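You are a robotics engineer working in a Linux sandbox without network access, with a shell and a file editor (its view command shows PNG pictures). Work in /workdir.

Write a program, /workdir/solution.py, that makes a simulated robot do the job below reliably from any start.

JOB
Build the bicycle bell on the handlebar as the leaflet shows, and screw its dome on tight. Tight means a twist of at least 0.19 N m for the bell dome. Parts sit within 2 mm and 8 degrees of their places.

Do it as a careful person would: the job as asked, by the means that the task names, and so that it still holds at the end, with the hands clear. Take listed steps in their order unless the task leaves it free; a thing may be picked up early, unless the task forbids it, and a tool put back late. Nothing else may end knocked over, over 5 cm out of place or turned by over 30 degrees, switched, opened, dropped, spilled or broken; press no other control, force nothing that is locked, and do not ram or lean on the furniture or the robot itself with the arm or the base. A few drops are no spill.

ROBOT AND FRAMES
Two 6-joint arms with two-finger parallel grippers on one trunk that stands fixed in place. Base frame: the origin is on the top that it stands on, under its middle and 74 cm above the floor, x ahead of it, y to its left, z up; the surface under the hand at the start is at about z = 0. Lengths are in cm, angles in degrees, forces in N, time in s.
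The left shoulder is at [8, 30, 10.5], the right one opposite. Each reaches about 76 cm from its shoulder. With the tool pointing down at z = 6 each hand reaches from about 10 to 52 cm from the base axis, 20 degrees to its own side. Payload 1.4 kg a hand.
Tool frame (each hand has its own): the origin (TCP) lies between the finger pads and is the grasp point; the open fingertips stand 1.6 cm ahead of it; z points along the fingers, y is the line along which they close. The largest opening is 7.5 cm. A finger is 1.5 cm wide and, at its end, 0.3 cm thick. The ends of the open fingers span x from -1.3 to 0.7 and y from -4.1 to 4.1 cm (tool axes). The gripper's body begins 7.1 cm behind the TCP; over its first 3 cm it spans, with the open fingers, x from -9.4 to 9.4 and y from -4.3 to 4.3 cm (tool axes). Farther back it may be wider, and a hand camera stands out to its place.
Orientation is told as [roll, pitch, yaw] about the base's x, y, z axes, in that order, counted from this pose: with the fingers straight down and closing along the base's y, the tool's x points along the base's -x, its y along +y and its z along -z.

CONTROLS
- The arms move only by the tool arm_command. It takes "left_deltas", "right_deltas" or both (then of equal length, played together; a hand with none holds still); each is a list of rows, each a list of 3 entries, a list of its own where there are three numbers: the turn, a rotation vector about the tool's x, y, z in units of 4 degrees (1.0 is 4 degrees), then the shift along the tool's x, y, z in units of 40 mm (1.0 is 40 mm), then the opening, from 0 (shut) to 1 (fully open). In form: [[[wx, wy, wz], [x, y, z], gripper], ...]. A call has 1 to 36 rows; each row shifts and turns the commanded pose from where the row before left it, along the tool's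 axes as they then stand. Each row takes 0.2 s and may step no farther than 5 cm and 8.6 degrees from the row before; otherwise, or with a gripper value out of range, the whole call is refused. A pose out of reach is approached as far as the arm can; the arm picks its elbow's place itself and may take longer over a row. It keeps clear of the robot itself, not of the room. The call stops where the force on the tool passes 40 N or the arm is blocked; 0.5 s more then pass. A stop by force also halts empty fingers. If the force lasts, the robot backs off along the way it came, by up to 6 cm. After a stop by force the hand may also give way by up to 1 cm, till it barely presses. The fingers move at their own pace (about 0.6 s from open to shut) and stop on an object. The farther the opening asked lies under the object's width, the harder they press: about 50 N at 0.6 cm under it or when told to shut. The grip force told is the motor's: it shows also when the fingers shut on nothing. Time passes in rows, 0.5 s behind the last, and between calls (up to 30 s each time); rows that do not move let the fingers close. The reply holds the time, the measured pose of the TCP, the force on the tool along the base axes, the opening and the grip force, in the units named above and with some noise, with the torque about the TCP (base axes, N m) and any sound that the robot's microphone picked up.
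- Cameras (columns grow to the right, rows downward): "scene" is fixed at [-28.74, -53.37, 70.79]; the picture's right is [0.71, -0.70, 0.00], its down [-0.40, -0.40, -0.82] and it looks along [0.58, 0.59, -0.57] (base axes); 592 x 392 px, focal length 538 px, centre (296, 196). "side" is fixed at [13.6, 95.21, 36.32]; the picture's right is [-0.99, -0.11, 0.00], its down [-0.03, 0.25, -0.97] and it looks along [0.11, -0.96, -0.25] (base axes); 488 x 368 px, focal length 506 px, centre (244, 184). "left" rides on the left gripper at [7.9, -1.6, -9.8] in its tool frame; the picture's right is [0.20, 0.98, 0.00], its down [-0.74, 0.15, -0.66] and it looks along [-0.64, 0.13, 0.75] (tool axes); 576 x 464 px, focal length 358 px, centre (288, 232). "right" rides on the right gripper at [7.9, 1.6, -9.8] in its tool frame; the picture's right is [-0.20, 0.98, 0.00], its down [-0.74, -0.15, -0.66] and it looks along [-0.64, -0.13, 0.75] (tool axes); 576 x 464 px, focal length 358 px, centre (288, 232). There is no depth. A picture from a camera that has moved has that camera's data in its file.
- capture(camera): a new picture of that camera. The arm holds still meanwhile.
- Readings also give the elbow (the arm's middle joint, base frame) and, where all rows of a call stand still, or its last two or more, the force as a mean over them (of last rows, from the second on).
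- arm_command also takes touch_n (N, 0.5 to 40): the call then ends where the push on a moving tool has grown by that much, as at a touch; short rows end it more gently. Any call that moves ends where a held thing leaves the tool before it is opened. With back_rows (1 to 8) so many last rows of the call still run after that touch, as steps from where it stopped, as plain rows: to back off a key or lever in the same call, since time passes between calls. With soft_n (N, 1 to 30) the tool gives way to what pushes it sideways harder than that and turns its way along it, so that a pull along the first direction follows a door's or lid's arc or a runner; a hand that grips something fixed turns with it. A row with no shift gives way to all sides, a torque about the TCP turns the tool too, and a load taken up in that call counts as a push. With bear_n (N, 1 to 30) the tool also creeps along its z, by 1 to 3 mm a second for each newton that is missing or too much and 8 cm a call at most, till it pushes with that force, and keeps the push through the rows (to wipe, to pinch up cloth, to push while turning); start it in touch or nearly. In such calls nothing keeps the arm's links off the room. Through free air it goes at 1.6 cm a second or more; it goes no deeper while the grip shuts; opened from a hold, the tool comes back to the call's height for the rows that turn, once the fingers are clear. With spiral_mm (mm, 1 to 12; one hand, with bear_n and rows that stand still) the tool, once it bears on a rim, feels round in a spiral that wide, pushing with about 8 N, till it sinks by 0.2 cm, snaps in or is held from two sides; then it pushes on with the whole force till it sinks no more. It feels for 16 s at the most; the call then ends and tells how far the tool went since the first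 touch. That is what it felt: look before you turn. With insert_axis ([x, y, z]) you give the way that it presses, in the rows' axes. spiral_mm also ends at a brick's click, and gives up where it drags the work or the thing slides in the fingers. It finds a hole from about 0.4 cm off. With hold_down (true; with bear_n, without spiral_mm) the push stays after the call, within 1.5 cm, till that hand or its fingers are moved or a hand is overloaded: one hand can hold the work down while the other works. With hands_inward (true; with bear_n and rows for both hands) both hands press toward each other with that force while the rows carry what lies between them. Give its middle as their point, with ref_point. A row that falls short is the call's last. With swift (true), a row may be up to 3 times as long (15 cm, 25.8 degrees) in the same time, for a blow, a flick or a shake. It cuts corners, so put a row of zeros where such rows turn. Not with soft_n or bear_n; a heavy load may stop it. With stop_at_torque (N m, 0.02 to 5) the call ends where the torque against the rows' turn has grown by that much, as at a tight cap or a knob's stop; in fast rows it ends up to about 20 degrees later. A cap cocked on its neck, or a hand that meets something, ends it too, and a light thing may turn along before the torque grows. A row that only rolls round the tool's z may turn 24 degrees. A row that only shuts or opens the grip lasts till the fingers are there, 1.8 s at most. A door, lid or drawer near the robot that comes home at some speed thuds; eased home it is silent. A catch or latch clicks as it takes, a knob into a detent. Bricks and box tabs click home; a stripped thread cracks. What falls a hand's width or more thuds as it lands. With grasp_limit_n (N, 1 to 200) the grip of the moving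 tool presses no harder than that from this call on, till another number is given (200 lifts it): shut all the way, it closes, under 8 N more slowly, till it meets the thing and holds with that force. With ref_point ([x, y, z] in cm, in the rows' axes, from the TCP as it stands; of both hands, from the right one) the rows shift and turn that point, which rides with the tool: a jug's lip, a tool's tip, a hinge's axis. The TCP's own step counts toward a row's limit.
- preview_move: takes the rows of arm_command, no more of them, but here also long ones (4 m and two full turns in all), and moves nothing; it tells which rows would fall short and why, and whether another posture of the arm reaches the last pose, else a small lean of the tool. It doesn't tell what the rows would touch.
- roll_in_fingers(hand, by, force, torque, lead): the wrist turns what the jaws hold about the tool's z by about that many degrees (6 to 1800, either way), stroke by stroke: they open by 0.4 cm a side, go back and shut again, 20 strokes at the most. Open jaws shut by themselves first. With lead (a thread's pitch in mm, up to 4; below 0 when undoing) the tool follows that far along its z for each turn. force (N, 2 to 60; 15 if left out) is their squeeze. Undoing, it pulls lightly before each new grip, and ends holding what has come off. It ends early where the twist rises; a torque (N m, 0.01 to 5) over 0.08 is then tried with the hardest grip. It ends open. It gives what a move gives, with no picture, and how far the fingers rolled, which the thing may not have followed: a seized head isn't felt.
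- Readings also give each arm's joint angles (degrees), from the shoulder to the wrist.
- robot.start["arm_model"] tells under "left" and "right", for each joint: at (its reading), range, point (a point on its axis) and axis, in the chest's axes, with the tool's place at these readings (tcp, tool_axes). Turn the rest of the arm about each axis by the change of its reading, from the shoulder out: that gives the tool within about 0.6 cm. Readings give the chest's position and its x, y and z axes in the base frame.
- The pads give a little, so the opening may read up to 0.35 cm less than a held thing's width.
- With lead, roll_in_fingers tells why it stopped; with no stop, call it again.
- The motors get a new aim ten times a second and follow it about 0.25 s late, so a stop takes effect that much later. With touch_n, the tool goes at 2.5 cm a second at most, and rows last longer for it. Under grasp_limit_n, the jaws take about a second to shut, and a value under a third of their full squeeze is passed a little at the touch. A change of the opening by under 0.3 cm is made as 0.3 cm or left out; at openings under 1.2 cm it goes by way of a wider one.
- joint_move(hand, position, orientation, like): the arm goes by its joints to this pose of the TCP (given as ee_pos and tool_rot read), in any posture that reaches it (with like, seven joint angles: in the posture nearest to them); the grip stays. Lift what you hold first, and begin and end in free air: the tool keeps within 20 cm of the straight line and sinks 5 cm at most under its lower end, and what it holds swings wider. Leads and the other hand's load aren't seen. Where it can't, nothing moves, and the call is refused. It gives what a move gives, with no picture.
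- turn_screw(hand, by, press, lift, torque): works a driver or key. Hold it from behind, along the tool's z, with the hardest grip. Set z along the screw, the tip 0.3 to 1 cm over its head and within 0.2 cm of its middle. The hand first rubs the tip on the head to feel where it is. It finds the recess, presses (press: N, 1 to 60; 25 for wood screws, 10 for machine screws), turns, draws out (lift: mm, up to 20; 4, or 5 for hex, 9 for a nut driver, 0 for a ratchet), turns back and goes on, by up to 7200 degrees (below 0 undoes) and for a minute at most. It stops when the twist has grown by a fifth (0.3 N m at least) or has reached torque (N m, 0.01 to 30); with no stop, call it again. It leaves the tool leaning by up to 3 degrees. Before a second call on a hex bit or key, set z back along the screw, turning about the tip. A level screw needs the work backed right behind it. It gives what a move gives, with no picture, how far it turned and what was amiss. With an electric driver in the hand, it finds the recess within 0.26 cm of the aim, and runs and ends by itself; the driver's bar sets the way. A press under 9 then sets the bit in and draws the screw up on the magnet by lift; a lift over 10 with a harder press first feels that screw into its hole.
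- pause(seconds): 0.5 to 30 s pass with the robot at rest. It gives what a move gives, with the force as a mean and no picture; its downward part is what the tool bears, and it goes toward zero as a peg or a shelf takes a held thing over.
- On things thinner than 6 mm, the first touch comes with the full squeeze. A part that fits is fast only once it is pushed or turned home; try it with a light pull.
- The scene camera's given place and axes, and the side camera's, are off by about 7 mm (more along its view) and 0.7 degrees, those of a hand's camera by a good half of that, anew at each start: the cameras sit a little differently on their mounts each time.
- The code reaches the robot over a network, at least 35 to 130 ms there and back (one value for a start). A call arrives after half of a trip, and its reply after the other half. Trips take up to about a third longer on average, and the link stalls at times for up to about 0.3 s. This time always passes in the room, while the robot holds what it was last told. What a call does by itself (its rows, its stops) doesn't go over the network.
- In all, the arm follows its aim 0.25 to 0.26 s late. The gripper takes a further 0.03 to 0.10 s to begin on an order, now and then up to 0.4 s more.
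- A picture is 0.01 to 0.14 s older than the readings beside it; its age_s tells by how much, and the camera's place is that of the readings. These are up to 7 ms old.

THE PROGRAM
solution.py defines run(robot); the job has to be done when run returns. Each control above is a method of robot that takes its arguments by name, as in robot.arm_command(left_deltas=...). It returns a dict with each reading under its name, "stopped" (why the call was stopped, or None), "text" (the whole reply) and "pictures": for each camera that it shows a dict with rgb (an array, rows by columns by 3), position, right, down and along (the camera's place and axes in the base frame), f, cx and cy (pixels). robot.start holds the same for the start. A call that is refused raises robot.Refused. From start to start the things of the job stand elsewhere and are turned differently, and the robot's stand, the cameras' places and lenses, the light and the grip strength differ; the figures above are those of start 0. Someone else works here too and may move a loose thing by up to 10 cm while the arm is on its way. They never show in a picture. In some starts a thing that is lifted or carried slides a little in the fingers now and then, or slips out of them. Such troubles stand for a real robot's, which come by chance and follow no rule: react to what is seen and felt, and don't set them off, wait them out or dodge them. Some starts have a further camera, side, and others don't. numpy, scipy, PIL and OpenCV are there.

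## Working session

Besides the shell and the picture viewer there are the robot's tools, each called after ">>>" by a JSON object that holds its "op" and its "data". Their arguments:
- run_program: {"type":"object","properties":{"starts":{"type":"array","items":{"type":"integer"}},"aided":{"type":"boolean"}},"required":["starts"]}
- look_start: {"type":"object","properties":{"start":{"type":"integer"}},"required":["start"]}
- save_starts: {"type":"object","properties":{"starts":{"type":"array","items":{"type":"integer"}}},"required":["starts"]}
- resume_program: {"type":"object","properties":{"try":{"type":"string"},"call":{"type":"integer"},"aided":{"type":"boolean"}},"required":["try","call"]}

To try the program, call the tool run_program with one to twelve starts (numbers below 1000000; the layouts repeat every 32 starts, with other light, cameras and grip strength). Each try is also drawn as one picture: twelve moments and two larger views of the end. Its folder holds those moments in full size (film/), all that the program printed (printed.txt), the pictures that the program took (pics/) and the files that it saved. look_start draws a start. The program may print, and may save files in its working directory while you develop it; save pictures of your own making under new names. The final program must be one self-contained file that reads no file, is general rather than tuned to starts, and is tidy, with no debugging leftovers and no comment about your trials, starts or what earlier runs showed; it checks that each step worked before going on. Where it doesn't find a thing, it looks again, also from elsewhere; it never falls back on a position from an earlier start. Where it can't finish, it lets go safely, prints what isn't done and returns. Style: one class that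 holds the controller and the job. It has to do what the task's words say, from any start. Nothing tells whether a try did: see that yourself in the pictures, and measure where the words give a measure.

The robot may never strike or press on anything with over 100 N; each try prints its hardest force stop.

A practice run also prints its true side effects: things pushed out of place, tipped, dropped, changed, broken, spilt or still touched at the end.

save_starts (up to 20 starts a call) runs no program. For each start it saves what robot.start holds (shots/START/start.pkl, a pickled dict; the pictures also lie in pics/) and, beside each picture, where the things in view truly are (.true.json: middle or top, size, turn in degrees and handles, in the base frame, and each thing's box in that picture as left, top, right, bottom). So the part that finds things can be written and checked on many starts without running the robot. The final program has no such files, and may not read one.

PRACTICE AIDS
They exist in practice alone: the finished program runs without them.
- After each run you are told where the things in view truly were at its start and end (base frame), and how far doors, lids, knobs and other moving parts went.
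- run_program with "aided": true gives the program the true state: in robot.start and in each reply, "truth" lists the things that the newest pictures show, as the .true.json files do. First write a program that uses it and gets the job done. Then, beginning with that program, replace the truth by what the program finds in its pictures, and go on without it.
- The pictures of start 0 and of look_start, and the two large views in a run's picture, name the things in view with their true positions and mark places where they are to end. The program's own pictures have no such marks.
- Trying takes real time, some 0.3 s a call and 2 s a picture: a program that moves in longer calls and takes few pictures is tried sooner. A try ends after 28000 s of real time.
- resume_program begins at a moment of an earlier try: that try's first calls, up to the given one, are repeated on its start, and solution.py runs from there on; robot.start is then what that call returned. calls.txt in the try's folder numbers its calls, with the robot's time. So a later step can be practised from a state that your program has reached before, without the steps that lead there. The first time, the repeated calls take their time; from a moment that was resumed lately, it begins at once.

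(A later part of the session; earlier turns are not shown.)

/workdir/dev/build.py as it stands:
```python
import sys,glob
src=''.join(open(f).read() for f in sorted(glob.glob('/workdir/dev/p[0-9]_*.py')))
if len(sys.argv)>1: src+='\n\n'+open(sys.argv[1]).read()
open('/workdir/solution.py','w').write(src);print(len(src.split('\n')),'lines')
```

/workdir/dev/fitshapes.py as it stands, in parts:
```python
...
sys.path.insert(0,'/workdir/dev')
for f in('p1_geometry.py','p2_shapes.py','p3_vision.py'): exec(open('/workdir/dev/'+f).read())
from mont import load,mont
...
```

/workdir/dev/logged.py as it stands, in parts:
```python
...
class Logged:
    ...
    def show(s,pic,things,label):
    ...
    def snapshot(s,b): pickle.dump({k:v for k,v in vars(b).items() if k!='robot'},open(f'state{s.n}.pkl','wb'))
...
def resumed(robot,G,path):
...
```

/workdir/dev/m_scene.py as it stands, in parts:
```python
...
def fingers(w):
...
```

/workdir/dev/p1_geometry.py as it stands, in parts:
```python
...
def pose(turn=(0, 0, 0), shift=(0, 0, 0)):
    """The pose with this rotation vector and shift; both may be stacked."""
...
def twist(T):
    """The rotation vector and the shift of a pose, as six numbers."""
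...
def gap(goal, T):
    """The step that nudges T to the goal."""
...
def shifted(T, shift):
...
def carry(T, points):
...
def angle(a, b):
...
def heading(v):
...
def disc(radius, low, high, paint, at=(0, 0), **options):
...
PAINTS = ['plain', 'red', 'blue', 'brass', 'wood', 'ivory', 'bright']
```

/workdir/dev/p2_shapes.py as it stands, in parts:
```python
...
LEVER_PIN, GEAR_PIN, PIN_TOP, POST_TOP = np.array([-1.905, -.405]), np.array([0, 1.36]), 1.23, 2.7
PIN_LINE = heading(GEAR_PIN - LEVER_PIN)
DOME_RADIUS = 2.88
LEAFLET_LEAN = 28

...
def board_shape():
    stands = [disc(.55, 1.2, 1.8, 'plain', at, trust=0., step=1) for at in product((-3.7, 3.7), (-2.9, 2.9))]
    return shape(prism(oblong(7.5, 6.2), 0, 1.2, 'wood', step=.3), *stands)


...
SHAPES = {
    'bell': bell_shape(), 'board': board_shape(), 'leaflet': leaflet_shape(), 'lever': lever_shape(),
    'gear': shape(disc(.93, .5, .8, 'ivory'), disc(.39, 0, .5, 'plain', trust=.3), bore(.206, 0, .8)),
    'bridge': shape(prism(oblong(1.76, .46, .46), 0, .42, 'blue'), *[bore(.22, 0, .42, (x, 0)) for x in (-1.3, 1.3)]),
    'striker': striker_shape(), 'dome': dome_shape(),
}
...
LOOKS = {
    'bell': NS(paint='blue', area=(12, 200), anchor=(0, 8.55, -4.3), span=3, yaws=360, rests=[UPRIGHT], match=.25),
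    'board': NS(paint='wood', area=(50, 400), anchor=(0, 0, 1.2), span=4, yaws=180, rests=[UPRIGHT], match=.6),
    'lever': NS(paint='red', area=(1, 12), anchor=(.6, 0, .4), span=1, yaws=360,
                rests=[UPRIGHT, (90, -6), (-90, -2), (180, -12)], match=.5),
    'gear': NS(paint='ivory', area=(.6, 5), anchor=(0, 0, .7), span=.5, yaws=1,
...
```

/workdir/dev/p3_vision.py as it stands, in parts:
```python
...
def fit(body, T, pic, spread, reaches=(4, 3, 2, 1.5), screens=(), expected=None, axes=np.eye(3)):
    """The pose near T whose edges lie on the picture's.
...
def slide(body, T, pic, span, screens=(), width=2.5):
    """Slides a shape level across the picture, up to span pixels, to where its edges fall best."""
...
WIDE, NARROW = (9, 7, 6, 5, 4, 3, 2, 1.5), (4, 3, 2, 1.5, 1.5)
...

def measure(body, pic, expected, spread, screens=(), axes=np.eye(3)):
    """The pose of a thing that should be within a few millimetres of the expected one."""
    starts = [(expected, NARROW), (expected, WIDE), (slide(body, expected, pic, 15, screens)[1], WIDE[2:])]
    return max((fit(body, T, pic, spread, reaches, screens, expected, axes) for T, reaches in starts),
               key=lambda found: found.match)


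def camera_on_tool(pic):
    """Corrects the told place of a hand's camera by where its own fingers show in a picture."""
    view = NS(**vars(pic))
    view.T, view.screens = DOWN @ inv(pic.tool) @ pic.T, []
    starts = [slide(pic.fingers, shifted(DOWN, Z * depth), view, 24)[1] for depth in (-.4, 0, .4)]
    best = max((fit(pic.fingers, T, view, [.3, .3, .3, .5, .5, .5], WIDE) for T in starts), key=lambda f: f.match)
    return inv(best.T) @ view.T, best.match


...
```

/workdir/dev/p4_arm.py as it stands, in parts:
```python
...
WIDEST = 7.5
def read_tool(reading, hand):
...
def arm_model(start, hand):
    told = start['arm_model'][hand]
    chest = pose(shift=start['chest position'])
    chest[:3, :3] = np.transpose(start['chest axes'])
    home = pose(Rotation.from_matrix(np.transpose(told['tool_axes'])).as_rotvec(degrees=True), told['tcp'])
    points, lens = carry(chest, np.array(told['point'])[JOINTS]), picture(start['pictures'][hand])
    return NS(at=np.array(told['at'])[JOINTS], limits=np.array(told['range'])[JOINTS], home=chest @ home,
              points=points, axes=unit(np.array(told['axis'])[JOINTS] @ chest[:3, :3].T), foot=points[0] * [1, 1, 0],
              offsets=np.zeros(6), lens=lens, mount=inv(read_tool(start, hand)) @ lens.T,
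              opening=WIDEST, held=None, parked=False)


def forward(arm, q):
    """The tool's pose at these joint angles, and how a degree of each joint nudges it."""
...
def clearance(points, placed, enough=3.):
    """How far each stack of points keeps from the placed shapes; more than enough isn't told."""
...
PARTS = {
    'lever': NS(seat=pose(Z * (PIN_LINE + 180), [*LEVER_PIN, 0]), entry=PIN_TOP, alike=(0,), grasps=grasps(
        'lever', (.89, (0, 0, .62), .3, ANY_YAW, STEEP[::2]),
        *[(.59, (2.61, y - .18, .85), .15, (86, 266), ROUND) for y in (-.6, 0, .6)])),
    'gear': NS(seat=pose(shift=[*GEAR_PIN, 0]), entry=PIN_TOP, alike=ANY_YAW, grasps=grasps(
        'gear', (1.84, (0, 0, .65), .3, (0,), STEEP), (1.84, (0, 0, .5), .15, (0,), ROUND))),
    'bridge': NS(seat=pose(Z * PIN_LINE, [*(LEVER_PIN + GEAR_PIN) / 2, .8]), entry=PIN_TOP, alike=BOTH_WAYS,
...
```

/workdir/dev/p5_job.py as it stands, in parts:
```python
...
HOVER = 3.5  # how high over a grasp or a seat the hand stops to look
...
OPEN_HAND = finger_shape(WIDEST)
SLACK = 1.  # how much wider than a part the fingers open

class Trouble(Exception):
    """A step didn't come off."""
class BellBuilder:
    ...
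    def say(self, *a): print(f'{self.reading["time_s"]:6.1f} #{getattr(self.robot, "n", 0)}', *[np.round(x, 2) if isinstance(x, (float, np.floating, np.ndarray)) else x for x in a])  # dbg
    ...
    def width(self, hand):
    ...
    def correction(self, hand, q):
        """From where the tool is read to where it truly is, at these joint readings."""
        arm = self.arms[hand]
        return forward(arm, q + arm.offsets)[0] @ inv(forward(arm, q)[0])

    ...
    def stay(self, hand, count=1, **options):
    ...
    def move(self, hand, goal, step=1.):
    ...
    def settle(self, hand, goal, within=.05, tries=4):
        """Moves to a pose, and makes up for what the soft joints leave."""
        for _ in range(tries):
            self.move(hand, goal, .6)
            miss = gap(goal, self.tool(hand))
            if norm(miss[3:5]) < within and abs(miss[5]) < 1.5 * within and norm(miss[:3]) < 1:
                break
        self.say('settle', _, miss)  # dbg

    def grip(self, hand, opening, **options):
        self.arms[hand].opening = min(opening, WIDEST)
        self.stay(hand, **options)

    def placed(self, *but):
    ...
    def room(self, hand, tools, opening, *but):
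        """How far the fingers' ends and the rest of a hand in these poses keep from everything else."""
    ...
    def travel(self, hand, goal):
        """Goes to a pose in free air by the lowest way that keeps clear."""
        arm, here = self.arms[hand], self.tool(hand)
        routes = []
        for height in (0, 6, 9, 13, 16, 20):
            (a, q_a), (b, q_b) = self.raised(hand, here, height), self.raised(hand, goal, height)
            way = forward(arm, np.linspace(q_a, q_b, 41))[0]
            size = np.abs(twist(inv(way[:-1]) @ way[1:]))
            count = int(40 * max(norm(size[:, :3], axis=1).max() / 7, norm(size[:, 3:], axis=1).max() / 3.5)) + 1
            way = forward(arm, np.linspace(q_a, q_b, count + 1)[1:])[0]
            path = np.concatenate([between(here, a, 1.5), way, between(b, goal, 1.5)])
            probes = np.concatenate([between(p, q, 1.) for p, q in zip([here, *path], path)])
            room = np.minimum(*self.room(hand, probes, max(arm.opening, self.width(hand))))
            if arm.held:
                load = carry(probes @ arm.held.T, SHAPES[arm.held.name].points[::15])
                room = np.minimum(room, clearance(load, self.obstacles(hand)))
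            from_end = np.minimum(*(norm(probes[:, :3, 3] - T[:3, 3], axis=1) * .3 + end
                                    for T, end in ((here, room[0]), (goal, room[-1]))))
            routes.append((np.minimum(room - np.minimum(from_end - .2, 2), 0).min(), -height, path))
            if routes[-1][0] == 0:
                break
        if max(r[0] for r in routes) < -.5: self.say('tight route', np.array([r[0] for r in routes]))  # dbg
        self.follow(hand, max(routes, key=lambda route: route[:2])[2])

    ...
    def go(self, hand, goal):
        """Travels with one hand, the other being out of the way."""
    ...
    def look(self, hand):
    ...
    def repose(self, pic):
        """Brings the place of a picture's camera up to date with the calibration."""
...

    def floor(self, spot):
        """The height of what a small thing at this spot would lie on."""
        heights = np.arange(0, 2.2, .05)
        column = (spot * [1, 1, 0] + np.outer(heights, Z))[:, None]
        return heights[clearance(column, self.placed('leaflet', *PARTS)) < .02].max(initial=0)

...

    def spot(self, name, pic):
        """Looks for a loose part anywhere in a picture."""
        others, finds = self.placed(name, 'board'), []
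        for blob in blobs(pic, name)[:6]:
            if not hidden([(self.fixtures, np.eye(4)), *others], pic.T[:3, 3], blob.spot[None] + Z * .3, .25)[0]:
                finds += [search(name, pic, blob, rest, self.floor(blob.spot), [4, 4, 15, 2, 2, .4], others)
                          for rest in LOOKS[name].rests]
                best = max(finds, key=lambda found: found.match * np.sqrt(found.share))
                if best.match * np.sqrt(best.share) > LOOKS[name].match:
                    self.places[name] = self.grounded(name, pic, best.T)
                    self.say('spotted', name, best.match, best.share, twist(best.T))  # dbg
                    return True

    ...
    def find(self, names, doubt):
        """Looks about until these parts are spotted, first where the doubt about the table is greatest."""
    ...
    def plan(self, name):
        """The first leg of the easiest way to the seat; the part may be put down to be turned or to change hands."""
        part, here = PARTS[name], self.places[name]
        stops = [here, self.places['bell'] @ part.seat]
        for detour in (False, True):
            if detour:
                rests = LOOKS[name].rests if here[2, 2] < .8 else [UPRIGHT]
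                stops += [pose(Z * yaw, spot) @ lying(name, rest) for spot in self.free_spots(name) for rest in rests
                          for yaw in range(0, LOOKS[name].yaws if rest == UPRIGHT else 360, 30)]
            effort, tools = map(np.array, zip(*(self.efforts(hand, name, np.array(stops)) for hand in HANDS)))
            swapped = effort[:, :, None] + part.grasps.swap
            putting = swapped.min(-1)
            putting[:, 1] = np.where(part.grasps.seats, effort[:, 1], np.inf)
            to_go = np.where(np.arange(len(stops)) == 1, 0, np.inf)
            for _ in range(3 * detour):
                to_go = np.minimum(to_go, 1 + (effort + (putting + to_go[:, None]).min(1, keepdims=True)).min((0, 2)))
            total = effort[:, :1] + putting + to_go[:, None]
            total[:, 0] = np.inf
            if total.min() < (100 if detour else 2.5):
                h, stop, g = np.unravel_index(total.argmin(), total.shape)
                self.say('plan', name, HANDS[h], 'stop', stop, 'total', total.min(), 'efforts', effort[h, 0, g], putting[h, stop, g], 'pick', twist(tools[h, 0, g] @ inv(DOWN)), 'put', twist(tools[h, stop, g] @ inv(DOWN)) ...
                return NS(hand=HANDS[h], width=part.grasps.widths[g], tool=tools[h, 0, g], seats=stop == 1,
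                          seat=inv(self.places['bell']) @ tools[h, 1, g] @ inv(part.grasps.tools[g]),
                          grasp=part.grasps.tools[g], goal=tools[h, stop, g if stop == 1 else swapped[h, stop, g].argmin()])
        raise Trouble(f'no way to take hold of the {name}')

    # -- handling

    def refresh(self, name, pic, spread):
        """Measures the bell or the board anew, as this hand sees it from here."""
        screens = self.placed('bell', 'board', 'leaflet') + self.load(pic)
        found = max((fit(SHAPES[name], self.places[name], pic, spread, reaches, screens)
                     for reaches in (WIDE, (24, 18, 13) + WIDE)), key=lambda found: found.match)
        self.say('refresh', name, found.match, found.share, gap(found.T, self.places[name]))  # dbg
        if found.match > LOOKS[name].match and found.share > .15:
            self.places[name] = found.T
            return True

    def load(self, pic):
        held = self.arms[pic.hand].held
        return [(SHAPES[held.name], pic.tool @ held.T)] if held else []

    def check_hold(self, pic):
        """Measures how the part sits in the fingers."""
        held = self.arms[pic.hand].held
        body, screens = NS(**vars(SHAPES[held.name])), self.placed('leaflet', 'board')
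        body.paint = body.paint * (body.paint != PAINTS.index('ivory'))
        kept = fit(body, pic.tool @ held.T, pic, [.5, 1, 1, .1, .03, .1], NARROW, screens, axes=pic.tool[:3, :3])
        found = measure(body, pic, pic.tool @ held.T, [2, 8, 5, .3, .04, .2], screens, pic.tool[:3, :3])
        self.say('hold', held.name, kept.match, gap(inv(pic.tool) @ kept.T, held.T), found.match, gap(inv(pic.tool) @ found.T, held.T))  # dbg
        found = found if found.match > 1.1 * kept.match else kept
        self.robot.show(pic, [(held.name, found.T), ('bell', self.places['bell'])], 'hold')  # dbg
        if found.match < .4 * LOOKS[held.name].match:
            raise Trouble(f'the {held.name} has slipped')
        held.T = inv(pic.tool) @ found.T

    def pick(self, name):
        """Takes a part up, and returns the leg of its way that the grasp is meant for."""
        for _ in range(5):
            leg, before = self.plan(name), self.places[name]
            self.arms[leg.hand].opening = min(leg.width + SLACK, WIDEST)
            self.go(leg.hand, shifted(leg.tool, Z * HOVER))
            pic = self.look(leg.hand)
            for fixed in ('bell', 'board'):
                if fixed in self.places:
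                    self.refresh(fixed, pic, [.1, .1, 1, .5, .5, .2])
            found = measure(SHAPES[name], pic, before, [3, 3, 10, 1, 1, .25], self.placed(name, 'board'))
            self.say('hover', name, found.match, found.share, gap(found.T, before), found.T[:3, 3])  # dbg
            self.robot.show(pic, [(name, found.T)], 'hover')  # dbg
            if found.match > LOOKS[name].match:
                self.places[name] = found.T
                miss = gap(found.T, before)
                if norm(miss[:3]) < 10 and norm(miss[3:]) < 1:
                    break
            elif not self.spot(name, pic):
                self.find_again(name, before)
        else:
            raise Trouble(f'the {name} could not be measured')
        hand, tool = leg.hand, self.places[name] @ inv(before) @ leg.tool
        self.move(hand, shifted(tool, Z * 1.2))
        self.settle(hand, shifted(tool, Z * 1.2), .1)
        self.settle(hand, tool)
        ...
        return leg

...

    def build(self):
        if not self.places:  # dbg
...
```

View /workdir/runs/017_start59/show0.png

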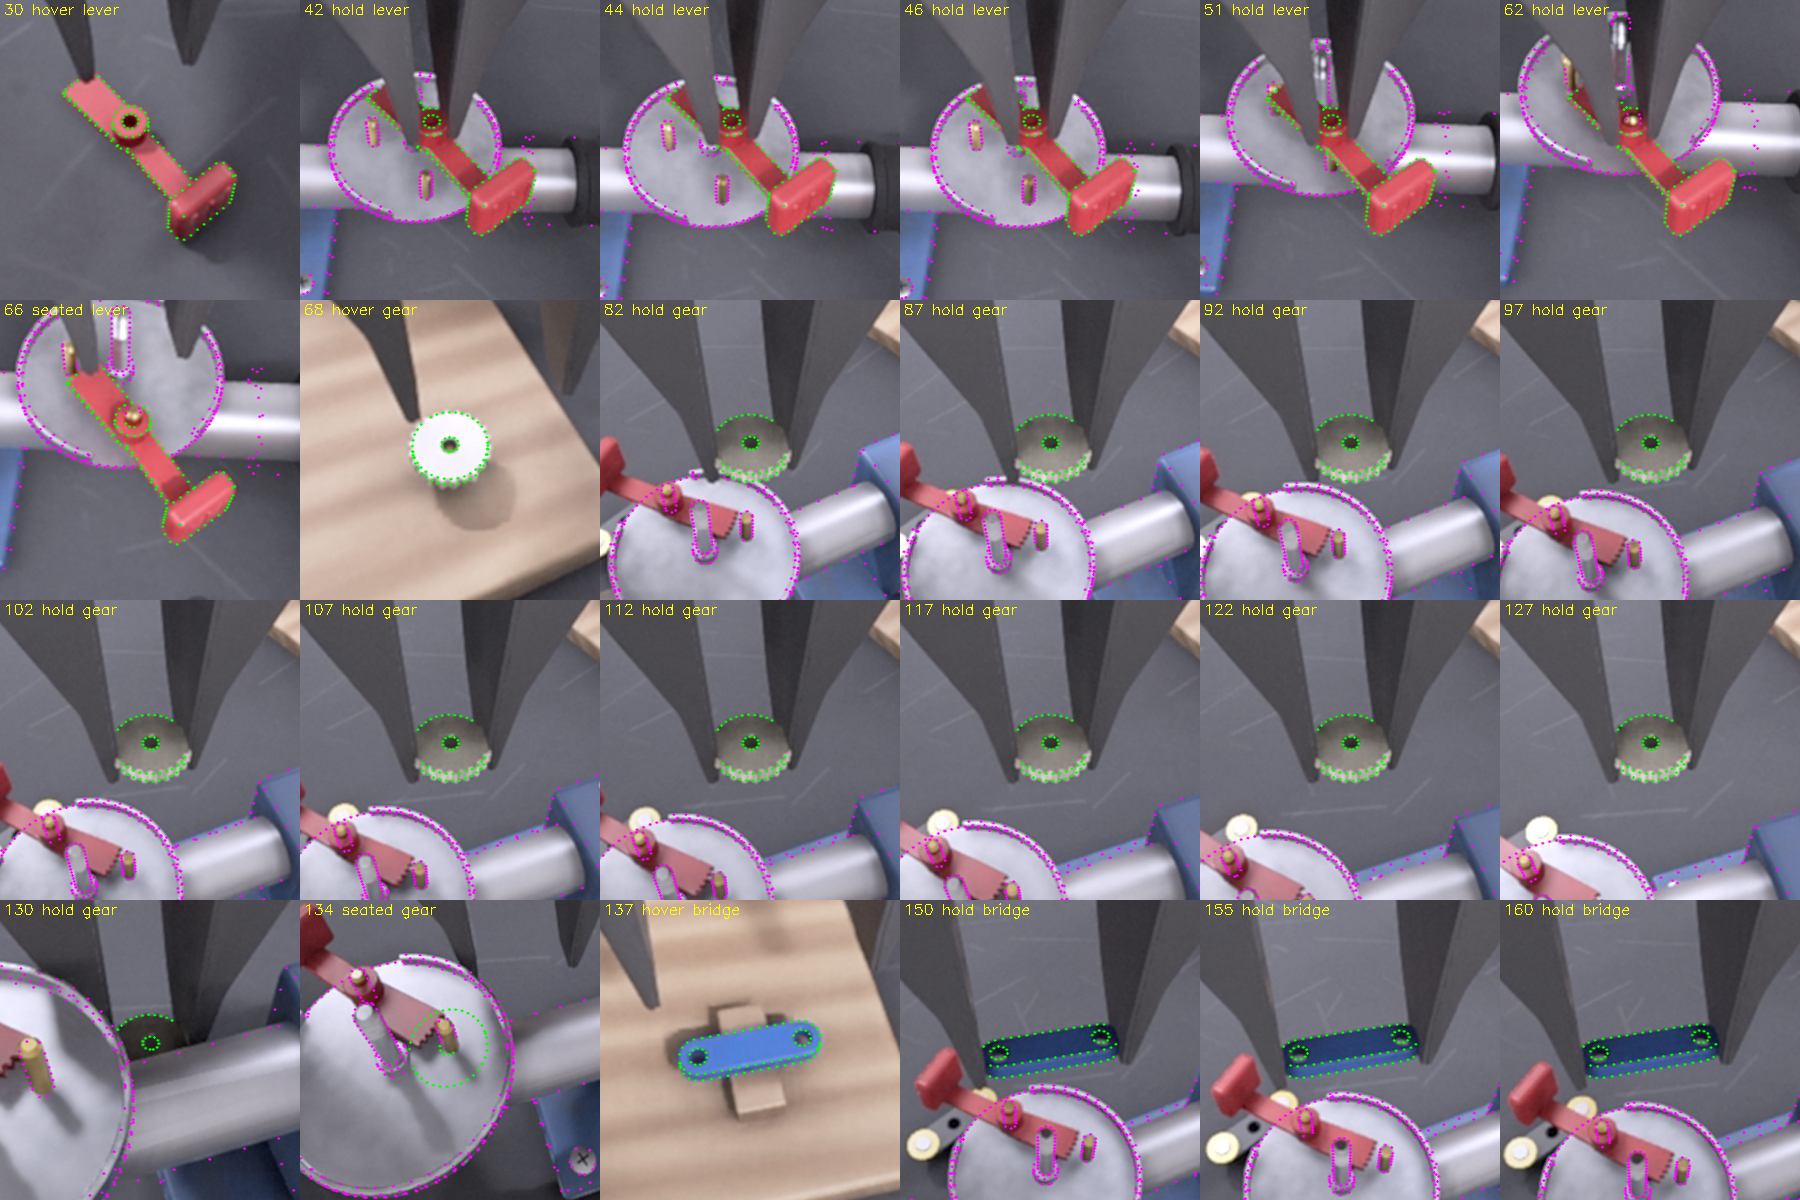

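View /workdir/runs/017_start59/show1.png

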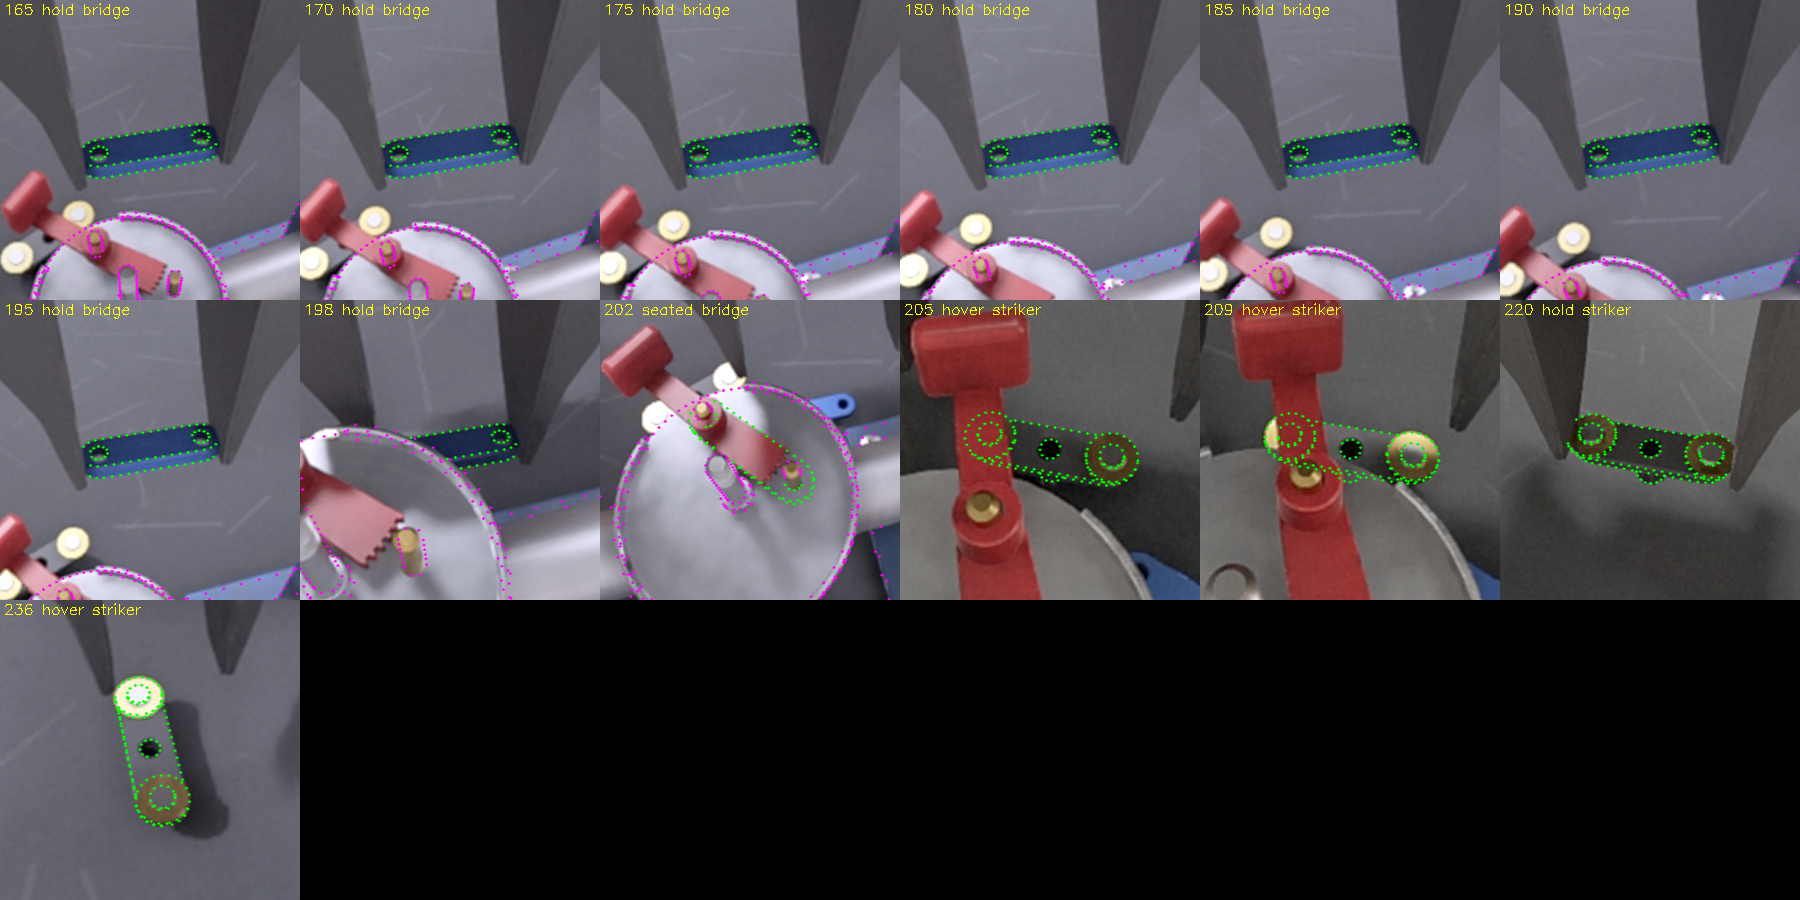

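```bash
cd /workdir/dev; python calls.py 017 229 241 | cut -c1-200
```

```text
229 arm_ l 1 [-0.01 -0.    0.12] {} 317.9 [19.2  -4.18  3.01] [   0.5    3.8 -150.5] F [-0.9 -0.8  5.4] T [-0.01  0.04 -0.02] 4.13 55.2 
230 arm_ l 1 [-0.01 -0.    0.12] {} 318.8 [19.25 -4.16  3.01] [   0.5    3.8 -150.4] F [0.2 0.7 6.1] T [ 0.    0.07 -0.01] 4.13 55.5 
231 arm_ l 1 [0 0 0] {'grasp_limit_n': 200} 320.2 [19.25 -4.04  3.07] [   0.3    3.9 -150.4] F [ 0.  -0.2  0.6] T [ 0.   -0.02  0.02] 5.13 0.0 
232 arm_ l 1 [0 0 0] {} 321.0 [19.25 -4.04  3.07] [   0.3    3.9 -150.4] F [-0.2  0.2  0.5] T [-0.02 -0.01 -0.02] 5.13 0.0 
233 arm_ l 5 [ 0.24  0.01 -3.49] {} 322.7 [19.3  -3.99  4.88] [  -0.3    4.3 -150.4] F [-0.3  2.4 -1. ] T [-0.02  0.02  0.02] 5.13 0.0 
234 arm_ l 31 [42.03  8.32 -7.37] {} 329.9 [22.45 34.53 14.07] [-0.5 -0.1 13.8] F [ 0.6 -0.2 -0.1] T [0.02 0.   0.03] 5.13 0.0 
235 arm_ r 26 [-23.61  22.35  10.29] {} 336.1 [18.9  -2.78  7.08] [  0.4  -6.8 119.4] F [0.4 0.9 0.3] T [-0.01 -0.02  0.  ] 2.19 0.0 
236 capture right
237 arm_ r 3 [-0.08  0.38  2.75] {} 337.7 [18.42 -2.54  4.31] [ -0.6  -7.4 119.7] F [0.7 0.2 0.2] T [ 0.01  0.03 -0.01] 2.19 0.1 
238 arm_ r 1 [ 0.04  0.08 -0.05] {} 338.6 [18.29 -2.64  4.27] [ -0.7  -6.7 119.4] F [ 0.8  1.6 -0.1] T [0.06 0.03 0.03] 2.19 0.0 
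239 arm_ r 2 [ 0.14 -0.07  1.11] {} 339.6 [18.37 -2.57  3.27] [ -0.7  -6.8 119.3] F [-0.3  0.3 -0.5] T [0.02 0.   0.  ] 2.19 0.0 
240 arm_ r 1 [0.05 0.02 0.11] {} 340.4 [18.35 -2.6   3.21] [ -0.7  -6.8 119.3] F [ 0.4 -0.6  0.6] T [-0.01  0.02  0.02] 2.19 0.0 
241 arm_ r 1 [0 0 0] {} 341.4 [18.35 -2.58  3.1 ] [ -0.7  -6.7 119.4] F [-0.3  0.2 -0.5] T [-0.01  0.   -0.02] 0.38 0.1 
```

```bash
cd /workdir/dev
python - <<'E'
s=open('p2_shapes.py').read()
s=s.replace("disc(.55, 1.2, 1.8, 'plain', at, trust=0., step=1) for at in product((-3.7, 3.7), (-2.9, 2.9))]","disc(.55, 1.2, 1.6, 'plain', at, trust=0., step=1) for at in product((-3.7, 3.7), (-2.9, 2.9))]")
s=s.replace("DOME_RADIUS = 2.88\n","STANDS = {'gear': (4, 3, 1.6), 'bridge': (3.5, 2.8, 2.)}  # where these parts are served, from the board's middle\nDOME_RADIUS = 2.88\n")
open('p2_shapes.py','w').write(s)

s=open('p3_vision.py').read()
old=s[s.index("def measure("):s.index("def camera_on_tool")]
new='''def measure(body, pic, expected, tight, loose, screens=(), axes=np.eye(3)):
    """The pose of a thing near the expected one: within the tight spread, unless the loose one fits clearly better."""
    starts = [(expected, NARROW), (expected, WIDE), (slide(body, expected, pic, 15, screens)[1], WIDE[2:])]
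    near, free = (max((fit(body, T, pic, spread, reaches, screens, expected, axes) for T, reaches in starts),
                      key=lambda found: found.match) for spread in (tight, loose))
    near.note = free.note = np.r_[near.match, free.match, gap(free.T, near.T)]  # dbg
    return free if free.match > 1.12 * near.match else near


'''
s=s.replace(old,new)
open('p3_vision.py','w').write(s)

s=open('p4_arm.py').read()
s=s.replace("offsets=np.zeros(6), lens","offsets=np.zeros(6), drift=np.eye(4), lens").replace("lens=lens, mount=inv(read_tool(start, hand)) @ lens.T,\n              opening","lens=lens,\n              mount=inv(read_tool(start, hand)) @ lens.T, opening")
s=s.replace("(1.84, (0, 0, .65)","(1.86, (0, 0, .65)").replace("(1.84, (0, 0, .5)","(1.86, (0, 0, .5)")
open('p4_arm.py','w').write(s)

s=open('p5_job.py').read()
s=s.replace("return forward(arm, q + arm.offsets)[0] @","return arm.drift @ forward(arm, q + arm.offsets)[0] @")
s=s.replace('''        arm, here = self.arms[hand], self.tool(hand)
        routes = []
''','''        arm, routes = self.arms[hand], []
        arm.drift = np.eye(4)
        here = self.tool(hand)
''')
s=s.replace('''    def grip(self''','''    def lower(self, hand, most):
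        """Lowers the hand in small steps till it bears on something, then eases off. Tells whether it bears."""
        heights, forces = [self.tool(hand)[2, 3]], [self.reading[hand + '_force'][2]]
        while heights[0] - heights[-1] < most:
            self.move(hand, shifted(self.tool(hand), -Z * STEP))
            heights.append(self.tool(hand)[2, 3])
            forces.append(self.reading[hand + '_force'][2])
            lag = STEP * (len(heights) - 1) - (heights[0] - heights[-1])
            if len(heights) > 3 and heights[-4] - heights[-1] < .1 and forces[-1] > min(forces) + 3 or lag > 1.5:
                self.say('lower', -np.diff(heights), np.array(forces))  # dbg
                self.move(hand, shifted(self.tool(hand), Z * (lag - .1)))
                return True
        self.say('lower free', -np.diff(heights), np.array(forces))  # dbg

    def grip(self''')
s=s.replace("SLACK = 1.","STEP = .2  # the length of a step when feeling downward\nSLACK = 1.")
s=s.replace("        self.say('settle', _, miss)  # dbg\n","        if norm(miss[3:]) > 2 * within: self.say('settle', _, miss)  # dbg\n")
old=s[s.index("    def floor(self"):s.index("    def spot(self")]
new='''    def floor(self, name, spot):
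        """The height of what a part at this spot would lie on."""
        if name in STANDS and 'board' in self.places:
            if norm(np.abs(carry(inv(self.places['board']), spot)[:2]) - STANDS[name][:2]) < 1.5:
                return STANDS[name][2]
        heights = np.arange(0, 2.2, .05)
        column = (spot * [1, 1, 0] + np.outer(heights, Z))[:, None]
        return heights[clearance(column, self.placed('leaflet', *PARTS)) < .02].max(initial=0)

    def grounded(self, name, T, way=Z):
        """T set level if it nearly is, and moved along this way till the part rests on what is under it."""
        if angle(T[:3, 2], Z) < 5:
            T = pose(Z * heading(T[:3, 0]), T[:3, 3])
        over = carry(T, SHAPES[name].corners)[:, 2].min() - self.floor(name, T[:3, 3])
        return shifted(T, -way * over / way[2])

'''
s=s.replace(old,new)
s=s.replace("self.floor(blob.spot)","self.floor(name, blob.spot)").replace("self.grounded(name, pic, best.T)","self.grounded(name, best.T, best.T[:3, 3] - pic.T[:3, 3])")
s=s[:s.index("    # -- handling")]+'''    # -- handling

    def correct(self, pic, seen, known):
        """Takes the difference between where a thing is seen and where it is for the hand's error in this posture."""
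        arm = self.arms[pic.hand]
        arm.drift = known @ inv(seen) @ arm.drift
        self.repose(pic)

    def anchor(self, name, pic, spread):
        """Corrects the hand's place by the bell or the board, if the picture shows enough of it."""
        held, known = self.arms[pic.hand].held, self.places[name]
        screens = self.placed('bell', 'board', 'leaflet') + ([(SHAPES[held.name], pic.tool @ held.T)] if held else [])
        found = max((fit(SHAPES[name], known, pic, spread, reaches, screens)
                     for reaches in (WIDE, (24, 18, 13) + WIDE)), key=lambda found: found.match)
        self.say('anchor', name, found.match, found.share, gap(found.T, known))  # dbg
        if found.match > LOOKS[name].match and found.share > .15:
            self.correct(pic, found.T, known)
            return True

    def check_hold(self, pic):
        """Measures how the part sits in the fingers."""
        held = self.arms[pic.hand].held
        body = NS(**vars(SHAPES[held.name]))
        body.paint = body.paint * (body.paint != PAINTS.index('ivory'))  # it looks grey in the hand's shadow
        found = measure(body, pic, pic.tool @ held.T, [.5, 1, 2, .1, .03, .02], [2, 8, 5, .3, .04, .2],
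                        self.placed('leaflet', 'board'), pic.tool[:3, :3])
        self.say('hold', held.name, found.note, gap(inv(pic.tool) @ found.T, held.T))  # dbg
        self.robot.show(pic, [(held.name, found.T), ('bell', self.places['bell'])], 'hold')  # dbg
        if found.match < .4 * LOOKS[held.name].match:
            raise Trouble(f'the {held.name} has slipped')
        held.T = inv(pic.tool) @ found.T

    def close_in(self, name):
        """Brings an open hand over a part, following it if it isn't where it was. Returns the leg of its way."""
        for _ in range(6):
            leg, before = self.plan(name), self.places[name]
            self.arms[leg.hand].opening = min(leg.width + SLACK, WIDEST)
            self.go(leg.hand, shifted(before @ leg.taking, Z * HOVER))
            pic = self.look(leg.hand)
            for fixed in ('board', 'bell'):
                if fixed in self.places and clearance(before[None, :3, 3], [(SHAPES[fixed], self.places[fixed])], 6) < 6:
                    self.anchor(fixed, pic, [.05, .05, .7, .5, .5, .1])
            found = measure(SHAPES[name], pic, before, [1, 1, 10, 1, 1, .1], [8, 8, 10, 1, 1, .4],
                            self.placed(name, 'board'))
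            self.say('hover', name, found.note, found.share, gap(found.T, before))  # dbg
            self.robot.show(pic, [(name, found.T)], 'hover')  # dbg
            if found.match > LOOKS[name].match:
                self.places[name] = self.grounded(name, found.T)
                self.correct(pic, pose(shift=found.T[:3, 3]), pose(shift=self.places[name][:3, 3]))
                miss = gap(self.places[name], before)
                tips, rest = self.room(leg.hand, self.places[name] @ leg.taking, leg.width + SLACK, name)
                if norm(miss[:3]) < 10 and norm(miss[3:]) < 1.5 and tips > 0 and rest > .3:
                    return leg
            elif not self.spot(name, pic):
                self.find_again(name, before)
        raise Trouble(f'the {name} could not be measured')

    def feel_height(self, name, leg):
        """Lets the open fingers down round a part till they touch, which tells its height and so its exact place."""
        hand, before = leg.hand, self.places[name]
        tools = shifted(before @ leg.taking, np.outer(np.arange(0, 1.8, .02), -Z))
        tips, rest = self.room(hand, tools, self.width(hand))
        touch = np.argmax(tips < 0)
        self.move(hand, shifted(tools[0], Z * 1.5))
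        self.settle(hand, shifted(tools[0], Z * 1.5), .12)
        if touch and rest[touch] > .5:
            self.move(hand, shifted(tools[touch], Z * .6), .5)
            if self.lower(hand, 1.5):
                error = (tools[touch] - self.tool(hand))[2, 3]
                self.say('touch', touch * .02, error, 'drift', twist(self.arms[hand].drift))  # dbg
                self.arms[hand].drift = shifted(self.arms[hand].drift, Z * error * (abs(error) < .9))
        pic = self.look(hand)
        found = measure(SHAPES[name], pic, before, [.5, .5, 5, .5, .5, .01], [8, 8, 5, .5, .5, .3],
                        self.placed(name, 'board'))
        self.say('close', name, found.note, found.share, gap(found.T, before))  # dbg
        self.robot.show(pic, [(name, found.T)], 'close')  # dbg
        if found.match < .7 * LOOKS[name].match:
            raise Trouble(f'the {name} is not between the fingers')
        self.places[name] = found.T

    def pick(self, name):
        """Takes a part up, and returns the leg of its way that the grasp is meant for."""
        leg = self.close_in(name)
        self.feel_height(name, leg)
        hand, tool = leg.hand, self.places[name] @ leg.taking
        self.settle(hand, tool, .06, 5)
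        self.grip(hand, max(leg.width - .9, 0))
        self.say('grip', self.width(hand), self.reading[hand + '_finger_force'], gap(tool, self.tool(hand)))  # dbg
        if abs(self.width(hand) + .15 - leg.width) > .3:
            raise Trouble(f'the fingers missed the {name}')
        off = twist(inv(self.tool(hand)) @ tool) * [0, 1, 0, 1, 0, 1]
        self.arms[hand].held = NS(name=name, T=pose(off[:3], off[3:]) @ inv(leg.grasp))
        del self.places[name]
        self.move(hand, shifted(tool, Z * HOVER), .7)
        return leg

    def find_again(self, name, last):
        self.places.pop(name, None)
        self.find([name], .02 + np.exp(-norm(self.table - last[:3, 3], axis=1) / 7))

    def let_go(self, hand):
        arm = self.arms[hand]
        self.places[arm.held.name], arm.held = self.tool(hand) @ arm.held.T, None
        self.grip(hand, self.width(hand) + SLACK)
        self.move(hand, shifted(self.tool(hand), Z * HOVER), .7)

    def put_down(self, leg):
        hand, held = leg.hand, self.arms[leg.hand].held
        self.go(hand, shifted(leg.goal, Z * HOVER))
        self.check_hold(self.look(hand))
        goal = shifted(leg.goal, -Z * carry(leg.goal @ held.T, SHAPES[held.name].corners)[:, 2].min())
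        self.move(hand, shifted(goal, Z * .8))
        self.lower(hand, 2)
        self.let_go(hand)
        self.places[held.name] = self.grounded(held.name, self.places[held.name])

    def miss(self, hand, goal):
        """The step that takes the held part to a pose on the bell, in the bell's frame."""
        return gap(goal, inv(self.places['bell']) @ self.tool(hand) @ self.arms[hand].held.T)

    def line_up(self, hand, seat, height, within):
        """Brings the held part over its seat by sight, its underside at this height over the bell's floor."""
        held, over = self.arms[hand].held, shifted(seat, Z * (height - seat[2, 3]))
        for _ in range(6):
            self.settle(hand, self.places['bell'] @ over @ inv(held.T), within * .7)
            pic = self.look(hand)
            if not self.anchor('bell', pic, [.5, .5, 1, .5, .5, .5]):
                raise Trouble('the base of the bell is not to be seen')
            self.check_hold(pic)
            miss = self.miss(hand, over)
            self.say('line up', height, miss)  # dbg
            if norm(miss[3:5]) < within and norm(miss[:3]) < 2:
                return
        if norm(miss[3:5]) > 2 * within or norm(miss[:3]) > 4:
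            raise Trouble(f'the {held.name} could not be lined up')

    def seat(self, name, leg):
        hand, part = leg.hand, PARTS[name]
        seat = leg.seat
        self.go(hand, self.places['bell'] @ shifted(seat, Z * HOVER) @ leg.grasp)
        self.line_up(hand, seat, POST_TOP + .6, .2)
        self.line_up(hand, seat, part.entry + .3, .06)
        self.robot.snapshot(self)  # dbg
        self.lower(hand, .5 - self.miss(hand, seat)[5])
        self.say('lowered', self.miss(hand, seat))  # dbg
        if name == 'dome': self.check_hold(self.look(hand)); self.robot.snapshot(self); self.seated.append(name); return  # dbg
        if self.miss(hand, seat)[5] < -.25:
            self.stay(hand, 2, bear_n=6, spiral_mm=2.5, insert_axis=(-Z @ self.tool(hand)[:3, :3]).tolist())
            self.say('spiral', self.miss(hand, seat), np.array(self.reading[hand + '_force']))  # dbg
        self.check_hold(self.look(hand))
        assert self.miss(hand, seat)[5] > -.6  # dbg
        self.let_go(hand)
        pic = self.look(hand)
        self.anchor('bell', pic, [.5, .5, 1, .5, .5, .5])
        found = measure(SHAPES[name], pic, self.places['bell'] @ seat, [3, 3, 10, .03, .03, .1], [8, 8, 10, .3, .3, .5], self.placed(name))
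        self.say('seated', name, found.note, gap(inv(self.places['bell']) @ found.T, seat))  # dbg
        self.robot.show(pic, [(name, found.T), ('bell', self.places['bell'])], 'seated')  # dbg
        self.places[name] = found.T
        self.seated.append(name)

'''+s[s.index("    def build(self)"):]
s=s.replace("tool=tools[h, 0, g], seats","taking=inv(here) @ tools[h, 0, g], seats")
open('p5_job.py','w').write(s)
E
python build.py
```

```text
1132 lines
```

>>> {"op": "run_program", "data": {"starts": [59]}}

```text
start 59: the program crashed; ended at 132 s after 100 calls; force stops 0; side effects: bell gear is still touched; picture: runs/018_start59/film.png
truly, at the start (base frame, cm): thumb lever middle [17.1, -10.4, 0.7], turned 62.0 degrees; gear middle [18.9, 16.0, 2.0], turned -74.0 degrees; bridge middle [15.4, 7.2, 2.2], turned -74.0 degrees; striker middle [24.8, -12.8, 0.7], turned 109.0 degrees; bell dome middle [40.1, -24.8, 1.3], turned 9.0 degrees; bell leaflet middle [56.6, 11.6, 13.3], turned -84.0 degrees; bell parts board middle [17.1, 11.4, 1.1], turned -74.0 degrees
truly, at the end (base frame, cm): thumb lever middle [28.1, -11.8, 7.9], turned -88.0 degrees; gear middle [18.7, 16.1, 2.1], turned -87.0 degrees; bridge middle [15.3, 7.3, 2.2], turned -73.0 degrees; striker middle [24.8, -12.8, 0.7], turned 109.0 degrees; bell dome middle [40.1, -24.8, 1.3], turned 9.0 degrees; bell parts board middle [17.0, 11.4, 1.1], turned -73.0 degrees; bell leaflet middle [56.6, 11.6, 13.3], turned -84.0 degrees; blue plug middle [20.2, 70.0, 0.8], turned 0.0 degrees; white plug middle [11.2, 70.1, 0.6], turned 0.0 degrees
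er [ 0.66  0.68  0.42  0.98 -0.4   0.04 -0.02 -0.09] [ 0.02  0.66  0.38  0.01 -0.02  0.  ]
  89.6 #55 line up 1.53 [ 0.21 -0.63  0.72 -0.09  0.06  0.24]
  93.4 #59 settle 3 [-0.22  0.28 -0.09 -0.08 -0.   -0.04]
  93.4 #60 anchor bell 0.63 0.72 [ 0.08  0.02 -0.08  0.04 -0.03 -0.03]
  93.4 #60 hold lever [ 0.62  0.64 -0.23  0.33 -0.34  0.05 -0.02 -0.09] [ 0.    0.06  0.33  0.   -0.    0.01]
  93.4 #60 line up 1.53 [-0.12  0.24  0.17 -0.05 -0.04 -0.06]
  96.5 #64 anchor bell 0.63 0.72 [-0.07 -0.02 -0.01 -0.   -0.02 -0.01]
  96.5 #64 hold lever [ 0.63  0.65 -0.08  0.19 -0.04  0.05 -0.01 -0.09] [ 0.06  0.2   0.36 -0.   -0.01  0.01]
  96.5 #64 line up 1.53 [-0.11 -0.29  0.42 -0.04 -0.03 -0.03]
 107.0 #76 lower [0.12 0.21 0.18 0.08 0.29 0.22 0.14 0.19 0.23 0.04 0.01 0.03] [ 0.2 -0.1 -1.2  0.1  1.5 -0.3  0.7 -0.2  0.5  0.6  3.3  4.5  7. ]
 107.9 #77 lowered [-0.13 -0.19  0.52 -0.02 -0.01  0.11]
 107.9 #78 hold lever [ 0.77  0.78  0.25  0.66 -0.28 -0.02 -0.    0.02] [ 0.    0.86  0.57  0.   -0.02 -0.  ]
 110.6 #81 anchor bell 0.58 0.85 [-0.13 -0.02  0.09 -0.08  0.01  0.06]
 110.6 #81 seated lever [ 0.74  0.74  0.12 -0.87  0.26  0.02  0.01 -0.01] [ 1.4  -4.86  0.29  0.03  0.01  0.1 ]
 110.6 #81 plan gear right stop 1 total 0.88 efforts 0.4 0.47 pick [  7.94 -10.19  75.52  18.96  16.     3.53] put [  7.72 -10.3   73.43  29.84 -10.28   9.23]
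 116.8 #83 anchor board 0.83 0.49 [ 0.06 -0.04 -0.46 -0.37  0.17  0.3 ]
 116.8 #83 hover gear [ 0.7   0.78 -0.36  1.18 -0.83 -0.1  -0.24  0.32] 1.0 [ 0.71 -0.17  1.13 -0.26 -0.31  0.13]
 125.6 #92 lower [ 0.1   0.29  0.02  0.01 -0.  ] [ 1.1  0.5 -0.1  1.6  2.6  3.2]
 126.4 #93 touch 0.66 -0.24 drift [-0.06  0.04  0.46  0.46 -0.31 -0.41]
 126.4 #94 close gear [ 0.69  0.7   1.11 -0.62  0.17  0.03  0.07 -0.05] 1.0 [ 0.18 -0.09 -0.04 -0.23 -0.21  0.  ]
 131.0 #99 settle 4 [-0.13  0.    0.35 -0.04  0.05 -0.15]
 132.1 #100 grip 1.05 2.0 [-0.1   0.09  0.27 -0.09  0.1  -0.24]
Traceback (most recent call last):
  File "solution.py", line 1130, in run
    BellBuilder(robot).build()  # dedent
    ~~~~~~~~~~~~~~~~~~~~~~~~^^
  File "solution.py", line 1120, in build
    leg = self.pick(name)
  File "solution.py", line 1043, in pick
    raise Trouble(f'the fingers missed the {name}')
<run_path>.Trouble: the fingers missed the gear
```

```bash
cd /workdir/dev; sed -n 6,22p ../runs/018_start59/printed.txt | cut -c1-170; python calls.py 018 82 100 | cut -c1-170
```

```text
  53.5 #28 plan lever right stop 1 total 0.64 efforts 0.24 0.41 pick [  0.     0.   162.04  15.73 -10.51   1.92] put [  0.     0.    11.53  28.02 -11.78   9.22]
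  63.2 #30 hover lever [ 0.69  0.69  1.41  0.56  0.26  0.   -0.    0.02] 0.96 [ 0.56  0.45  0.46 -0.1   0.04  0.  ]
  71.0 #38 lower [ 0.17  0.15  0.02  0.02 -0.  ] [-0.3  0.3  1.6  3.3  4.8  8.7]
  71.8 #39 touch 0.32 -0.42 drift [ 0.  0.  0.  0.  0. -0.]
  71.8 #40 close lever [ 0.48  0.66  1.92  0.18  0.26 -0.14  0.13 -0.31] 0.84 [ 2.27  0.33  0.14  0.07 -0.08 -0.31]
  77.3 #46 grip 0.73 56.1 [-0.14  0.24 -0.34 -0.02 -0.04 -0.04]
  85.2 #50 anchor bell 0.67 0.72 [-0.06 -0.25 -0.36  0.07  0.03 -0.1 ]
  85.2 #50 hold lever [ 0.64  0.68  0.94 -0.04  0.32  0.06  0.   -0.1 ] [-0.23 -1.31  0.39  0.12  0.01  0.01]
  85.2 #50 line up 3.3 [-0.69  1.31  0.36  0.06  0.04 -0.23]
  89.6 #54 settle 3 [ 0.01  0.02  0.17 -0.02 -0.05  0.19]
  89.6 #55 anchor bell 0.64 0.73 [ 0.02 -0.02  0.16 -0.07  0.1   0.04]
  89.6 #55 hold lever [ 0.66  0.68  0.42  0.98 -0.4   0.04 -0.02 -0.09] [ 0.02  0.66  0.38  0.01 -0.02  0.  ]
  89.6 #55 line up 1.53 [ 0.21 -0.63  0.72 -0.09  0.06  0.24]
  93.4 #59 settle 3 [-0.22  0.28 -0.09 -0.08 -0.   -0.04]
  93.4 #60 anchor bell 0.63 0.72 [ 0.08  0.02 -0.08  0.04 -0.03 -0.03]
  93.4 #60 hold lever [ 0.62  0.64 -0.23  0.33 -0.34  0.05 -0.02 -0.09] [ 0.    0.06  0.33  0.   -0.    0.01]
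  93.4 #60 line up 1.53 [-0.12  0.24  0.17 -0.05 -0.04 -0.06]
82 arm_ r 19 [-8.26 28.18  8.38] {} 116.8 [18.64 17.06  8.  ] [  1.9 -14.8  75.5] F [-1.3 -3.8 -0.9] T [0.   0.01 0.04] 2.83 0.1 
83 capture right
84 arm_ r 3 [0.93 0.47 2.07] {} 118.3 [18.14 16.67  5.34] [  2.  -13.5  76.2] F [ 0.2 -0.8  0.1] T [-0.01  0.    0.  ] 2.83 0.1 
85 arm_ r 1 [-0.22  0.16 -0.39] {} 119.2 [18.08 16.78  5.52] [  2.  -14.3  76.4] F [-0.3 -0.5 -0.1] T [-0.02  0.   -0.01] 2.83 0.0 
86 arm_ r 1 [-0.09  0.07 -0.24] {} 120.0 [18.   16.93  5.91] [  2.  -14.6  76.3] F [-1.  -2.5 -0.8] T [ 0.02 -0.01  0.03] 2.83 0.0 
87 arm_ r 4 [ 0.51 -0.11  1.62] {} 121.4 [17.92 16.74  4.17] [  2.  -14.2  76.3] F [0.6 1.4 1.1] T [-0.05  0.01  0.  ] 2.83 0.1 
88 arm_ r 1 [ 0.06 -0.03  0.18] {} 122.3 [17.96 16.82  4.07] [  2.  -14.4  76.3] F [-0.1  1.4  0.5] T [0.01 0.   0.  ] 2.83 0.0 
89 arm_ r 1 [ 0.06 -0.03  0.18] {} 123.1 [17.96 16.71  3.77] [  2.  -14.2  76.3] F [ 0.6  1.4 -0.1] T [-0.02  0.01  0.01] 2.83 0.1 
90 arm_ r 1 [ 0.05 -0.03  0.18] {} 123.9 [17.96 16.71  3.75] [  2.  -14.2  76.3] F [0.6 1.4 1.6] T [-0.02  0.04  0.02] 2.83 0.0 
91 arm_ r 1 [ 0.05 -0.03  0.18] {} 124.8 [17.98 16.71  3.74] [  2.  -14.2  76.2] F [0.3 1.7 2.6] T [-0.05  0.04 -0.02] 2.83 0.1 
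92 arm_ r 1 [ 0.06 -0.03  0.18] {} 125.6 [17.97 16.72  3.74] [  2.  -14.2  76.2] F [-0.8  1.7  3.2] T [-0.04  0.04  0.01] 2.83 0.0 
93 arm_ r 1 [-0.11 -0.   -0.48] {} 126.4 [17.89 16.74  3.84] [  2.  -14.3  76.3] F [-0.4  1.  -0.2] T [-0.02 -0.03  0.02] 2.83 0.1 
94 capture right
95 arm_ r 2 [-0.02  0.08 -0.69] {} 127.7 [17.91 16.56  4.17] [  2.  -14.1  76.3] F [ 0.3  1.  -0.2] T [-0.01 -0.03  0.01] 2.83 0.1 
96 arm_ r 1 [-0.1   0.13 -0.33] {} 128.5 [17.87 16.67  4.52] [  1.9 -14.7  76.3] F [-0.1  0.6 -0.1] T [-0.02 -0.03 -0.01] 2.83 0.0 
97 arm_ r 1 [ 0.08  0.06 -0.02] {} 129.4 [17.78 16.66  4.65] [  1.9 -14.8  76.4] F [ 0.1  1.6 -0.2] T [-0.02 -0.03  0.01] 2.83 0.0 
98 arm_ r 1 [ 0.08 -0.03  0.11] {} 130.2 [17.73 16.6   4.81] [  1.9 -14.7  76.4] F [1.2 3.5 0.4] T [-0.05  0.04  0.03] 2.83 0.1 
99 arm_ r 1 [ 0.06 -0.07  0.29] {} 131.0 [17.81 16.58  4.66] [  2.  -14.6  75.9] F [0.8 0.8 0.6] T [-0.01  0.02  0.03] 2.83 0.1 
100 arm_ r 1 [0 0 0] {} 132.1 [17.86 16.53  4.75] [  1.9 -14.6  76. ] F [0.4 0.1 1. ] T [0.02 0.   0.  ] 1.05 2.0 
```

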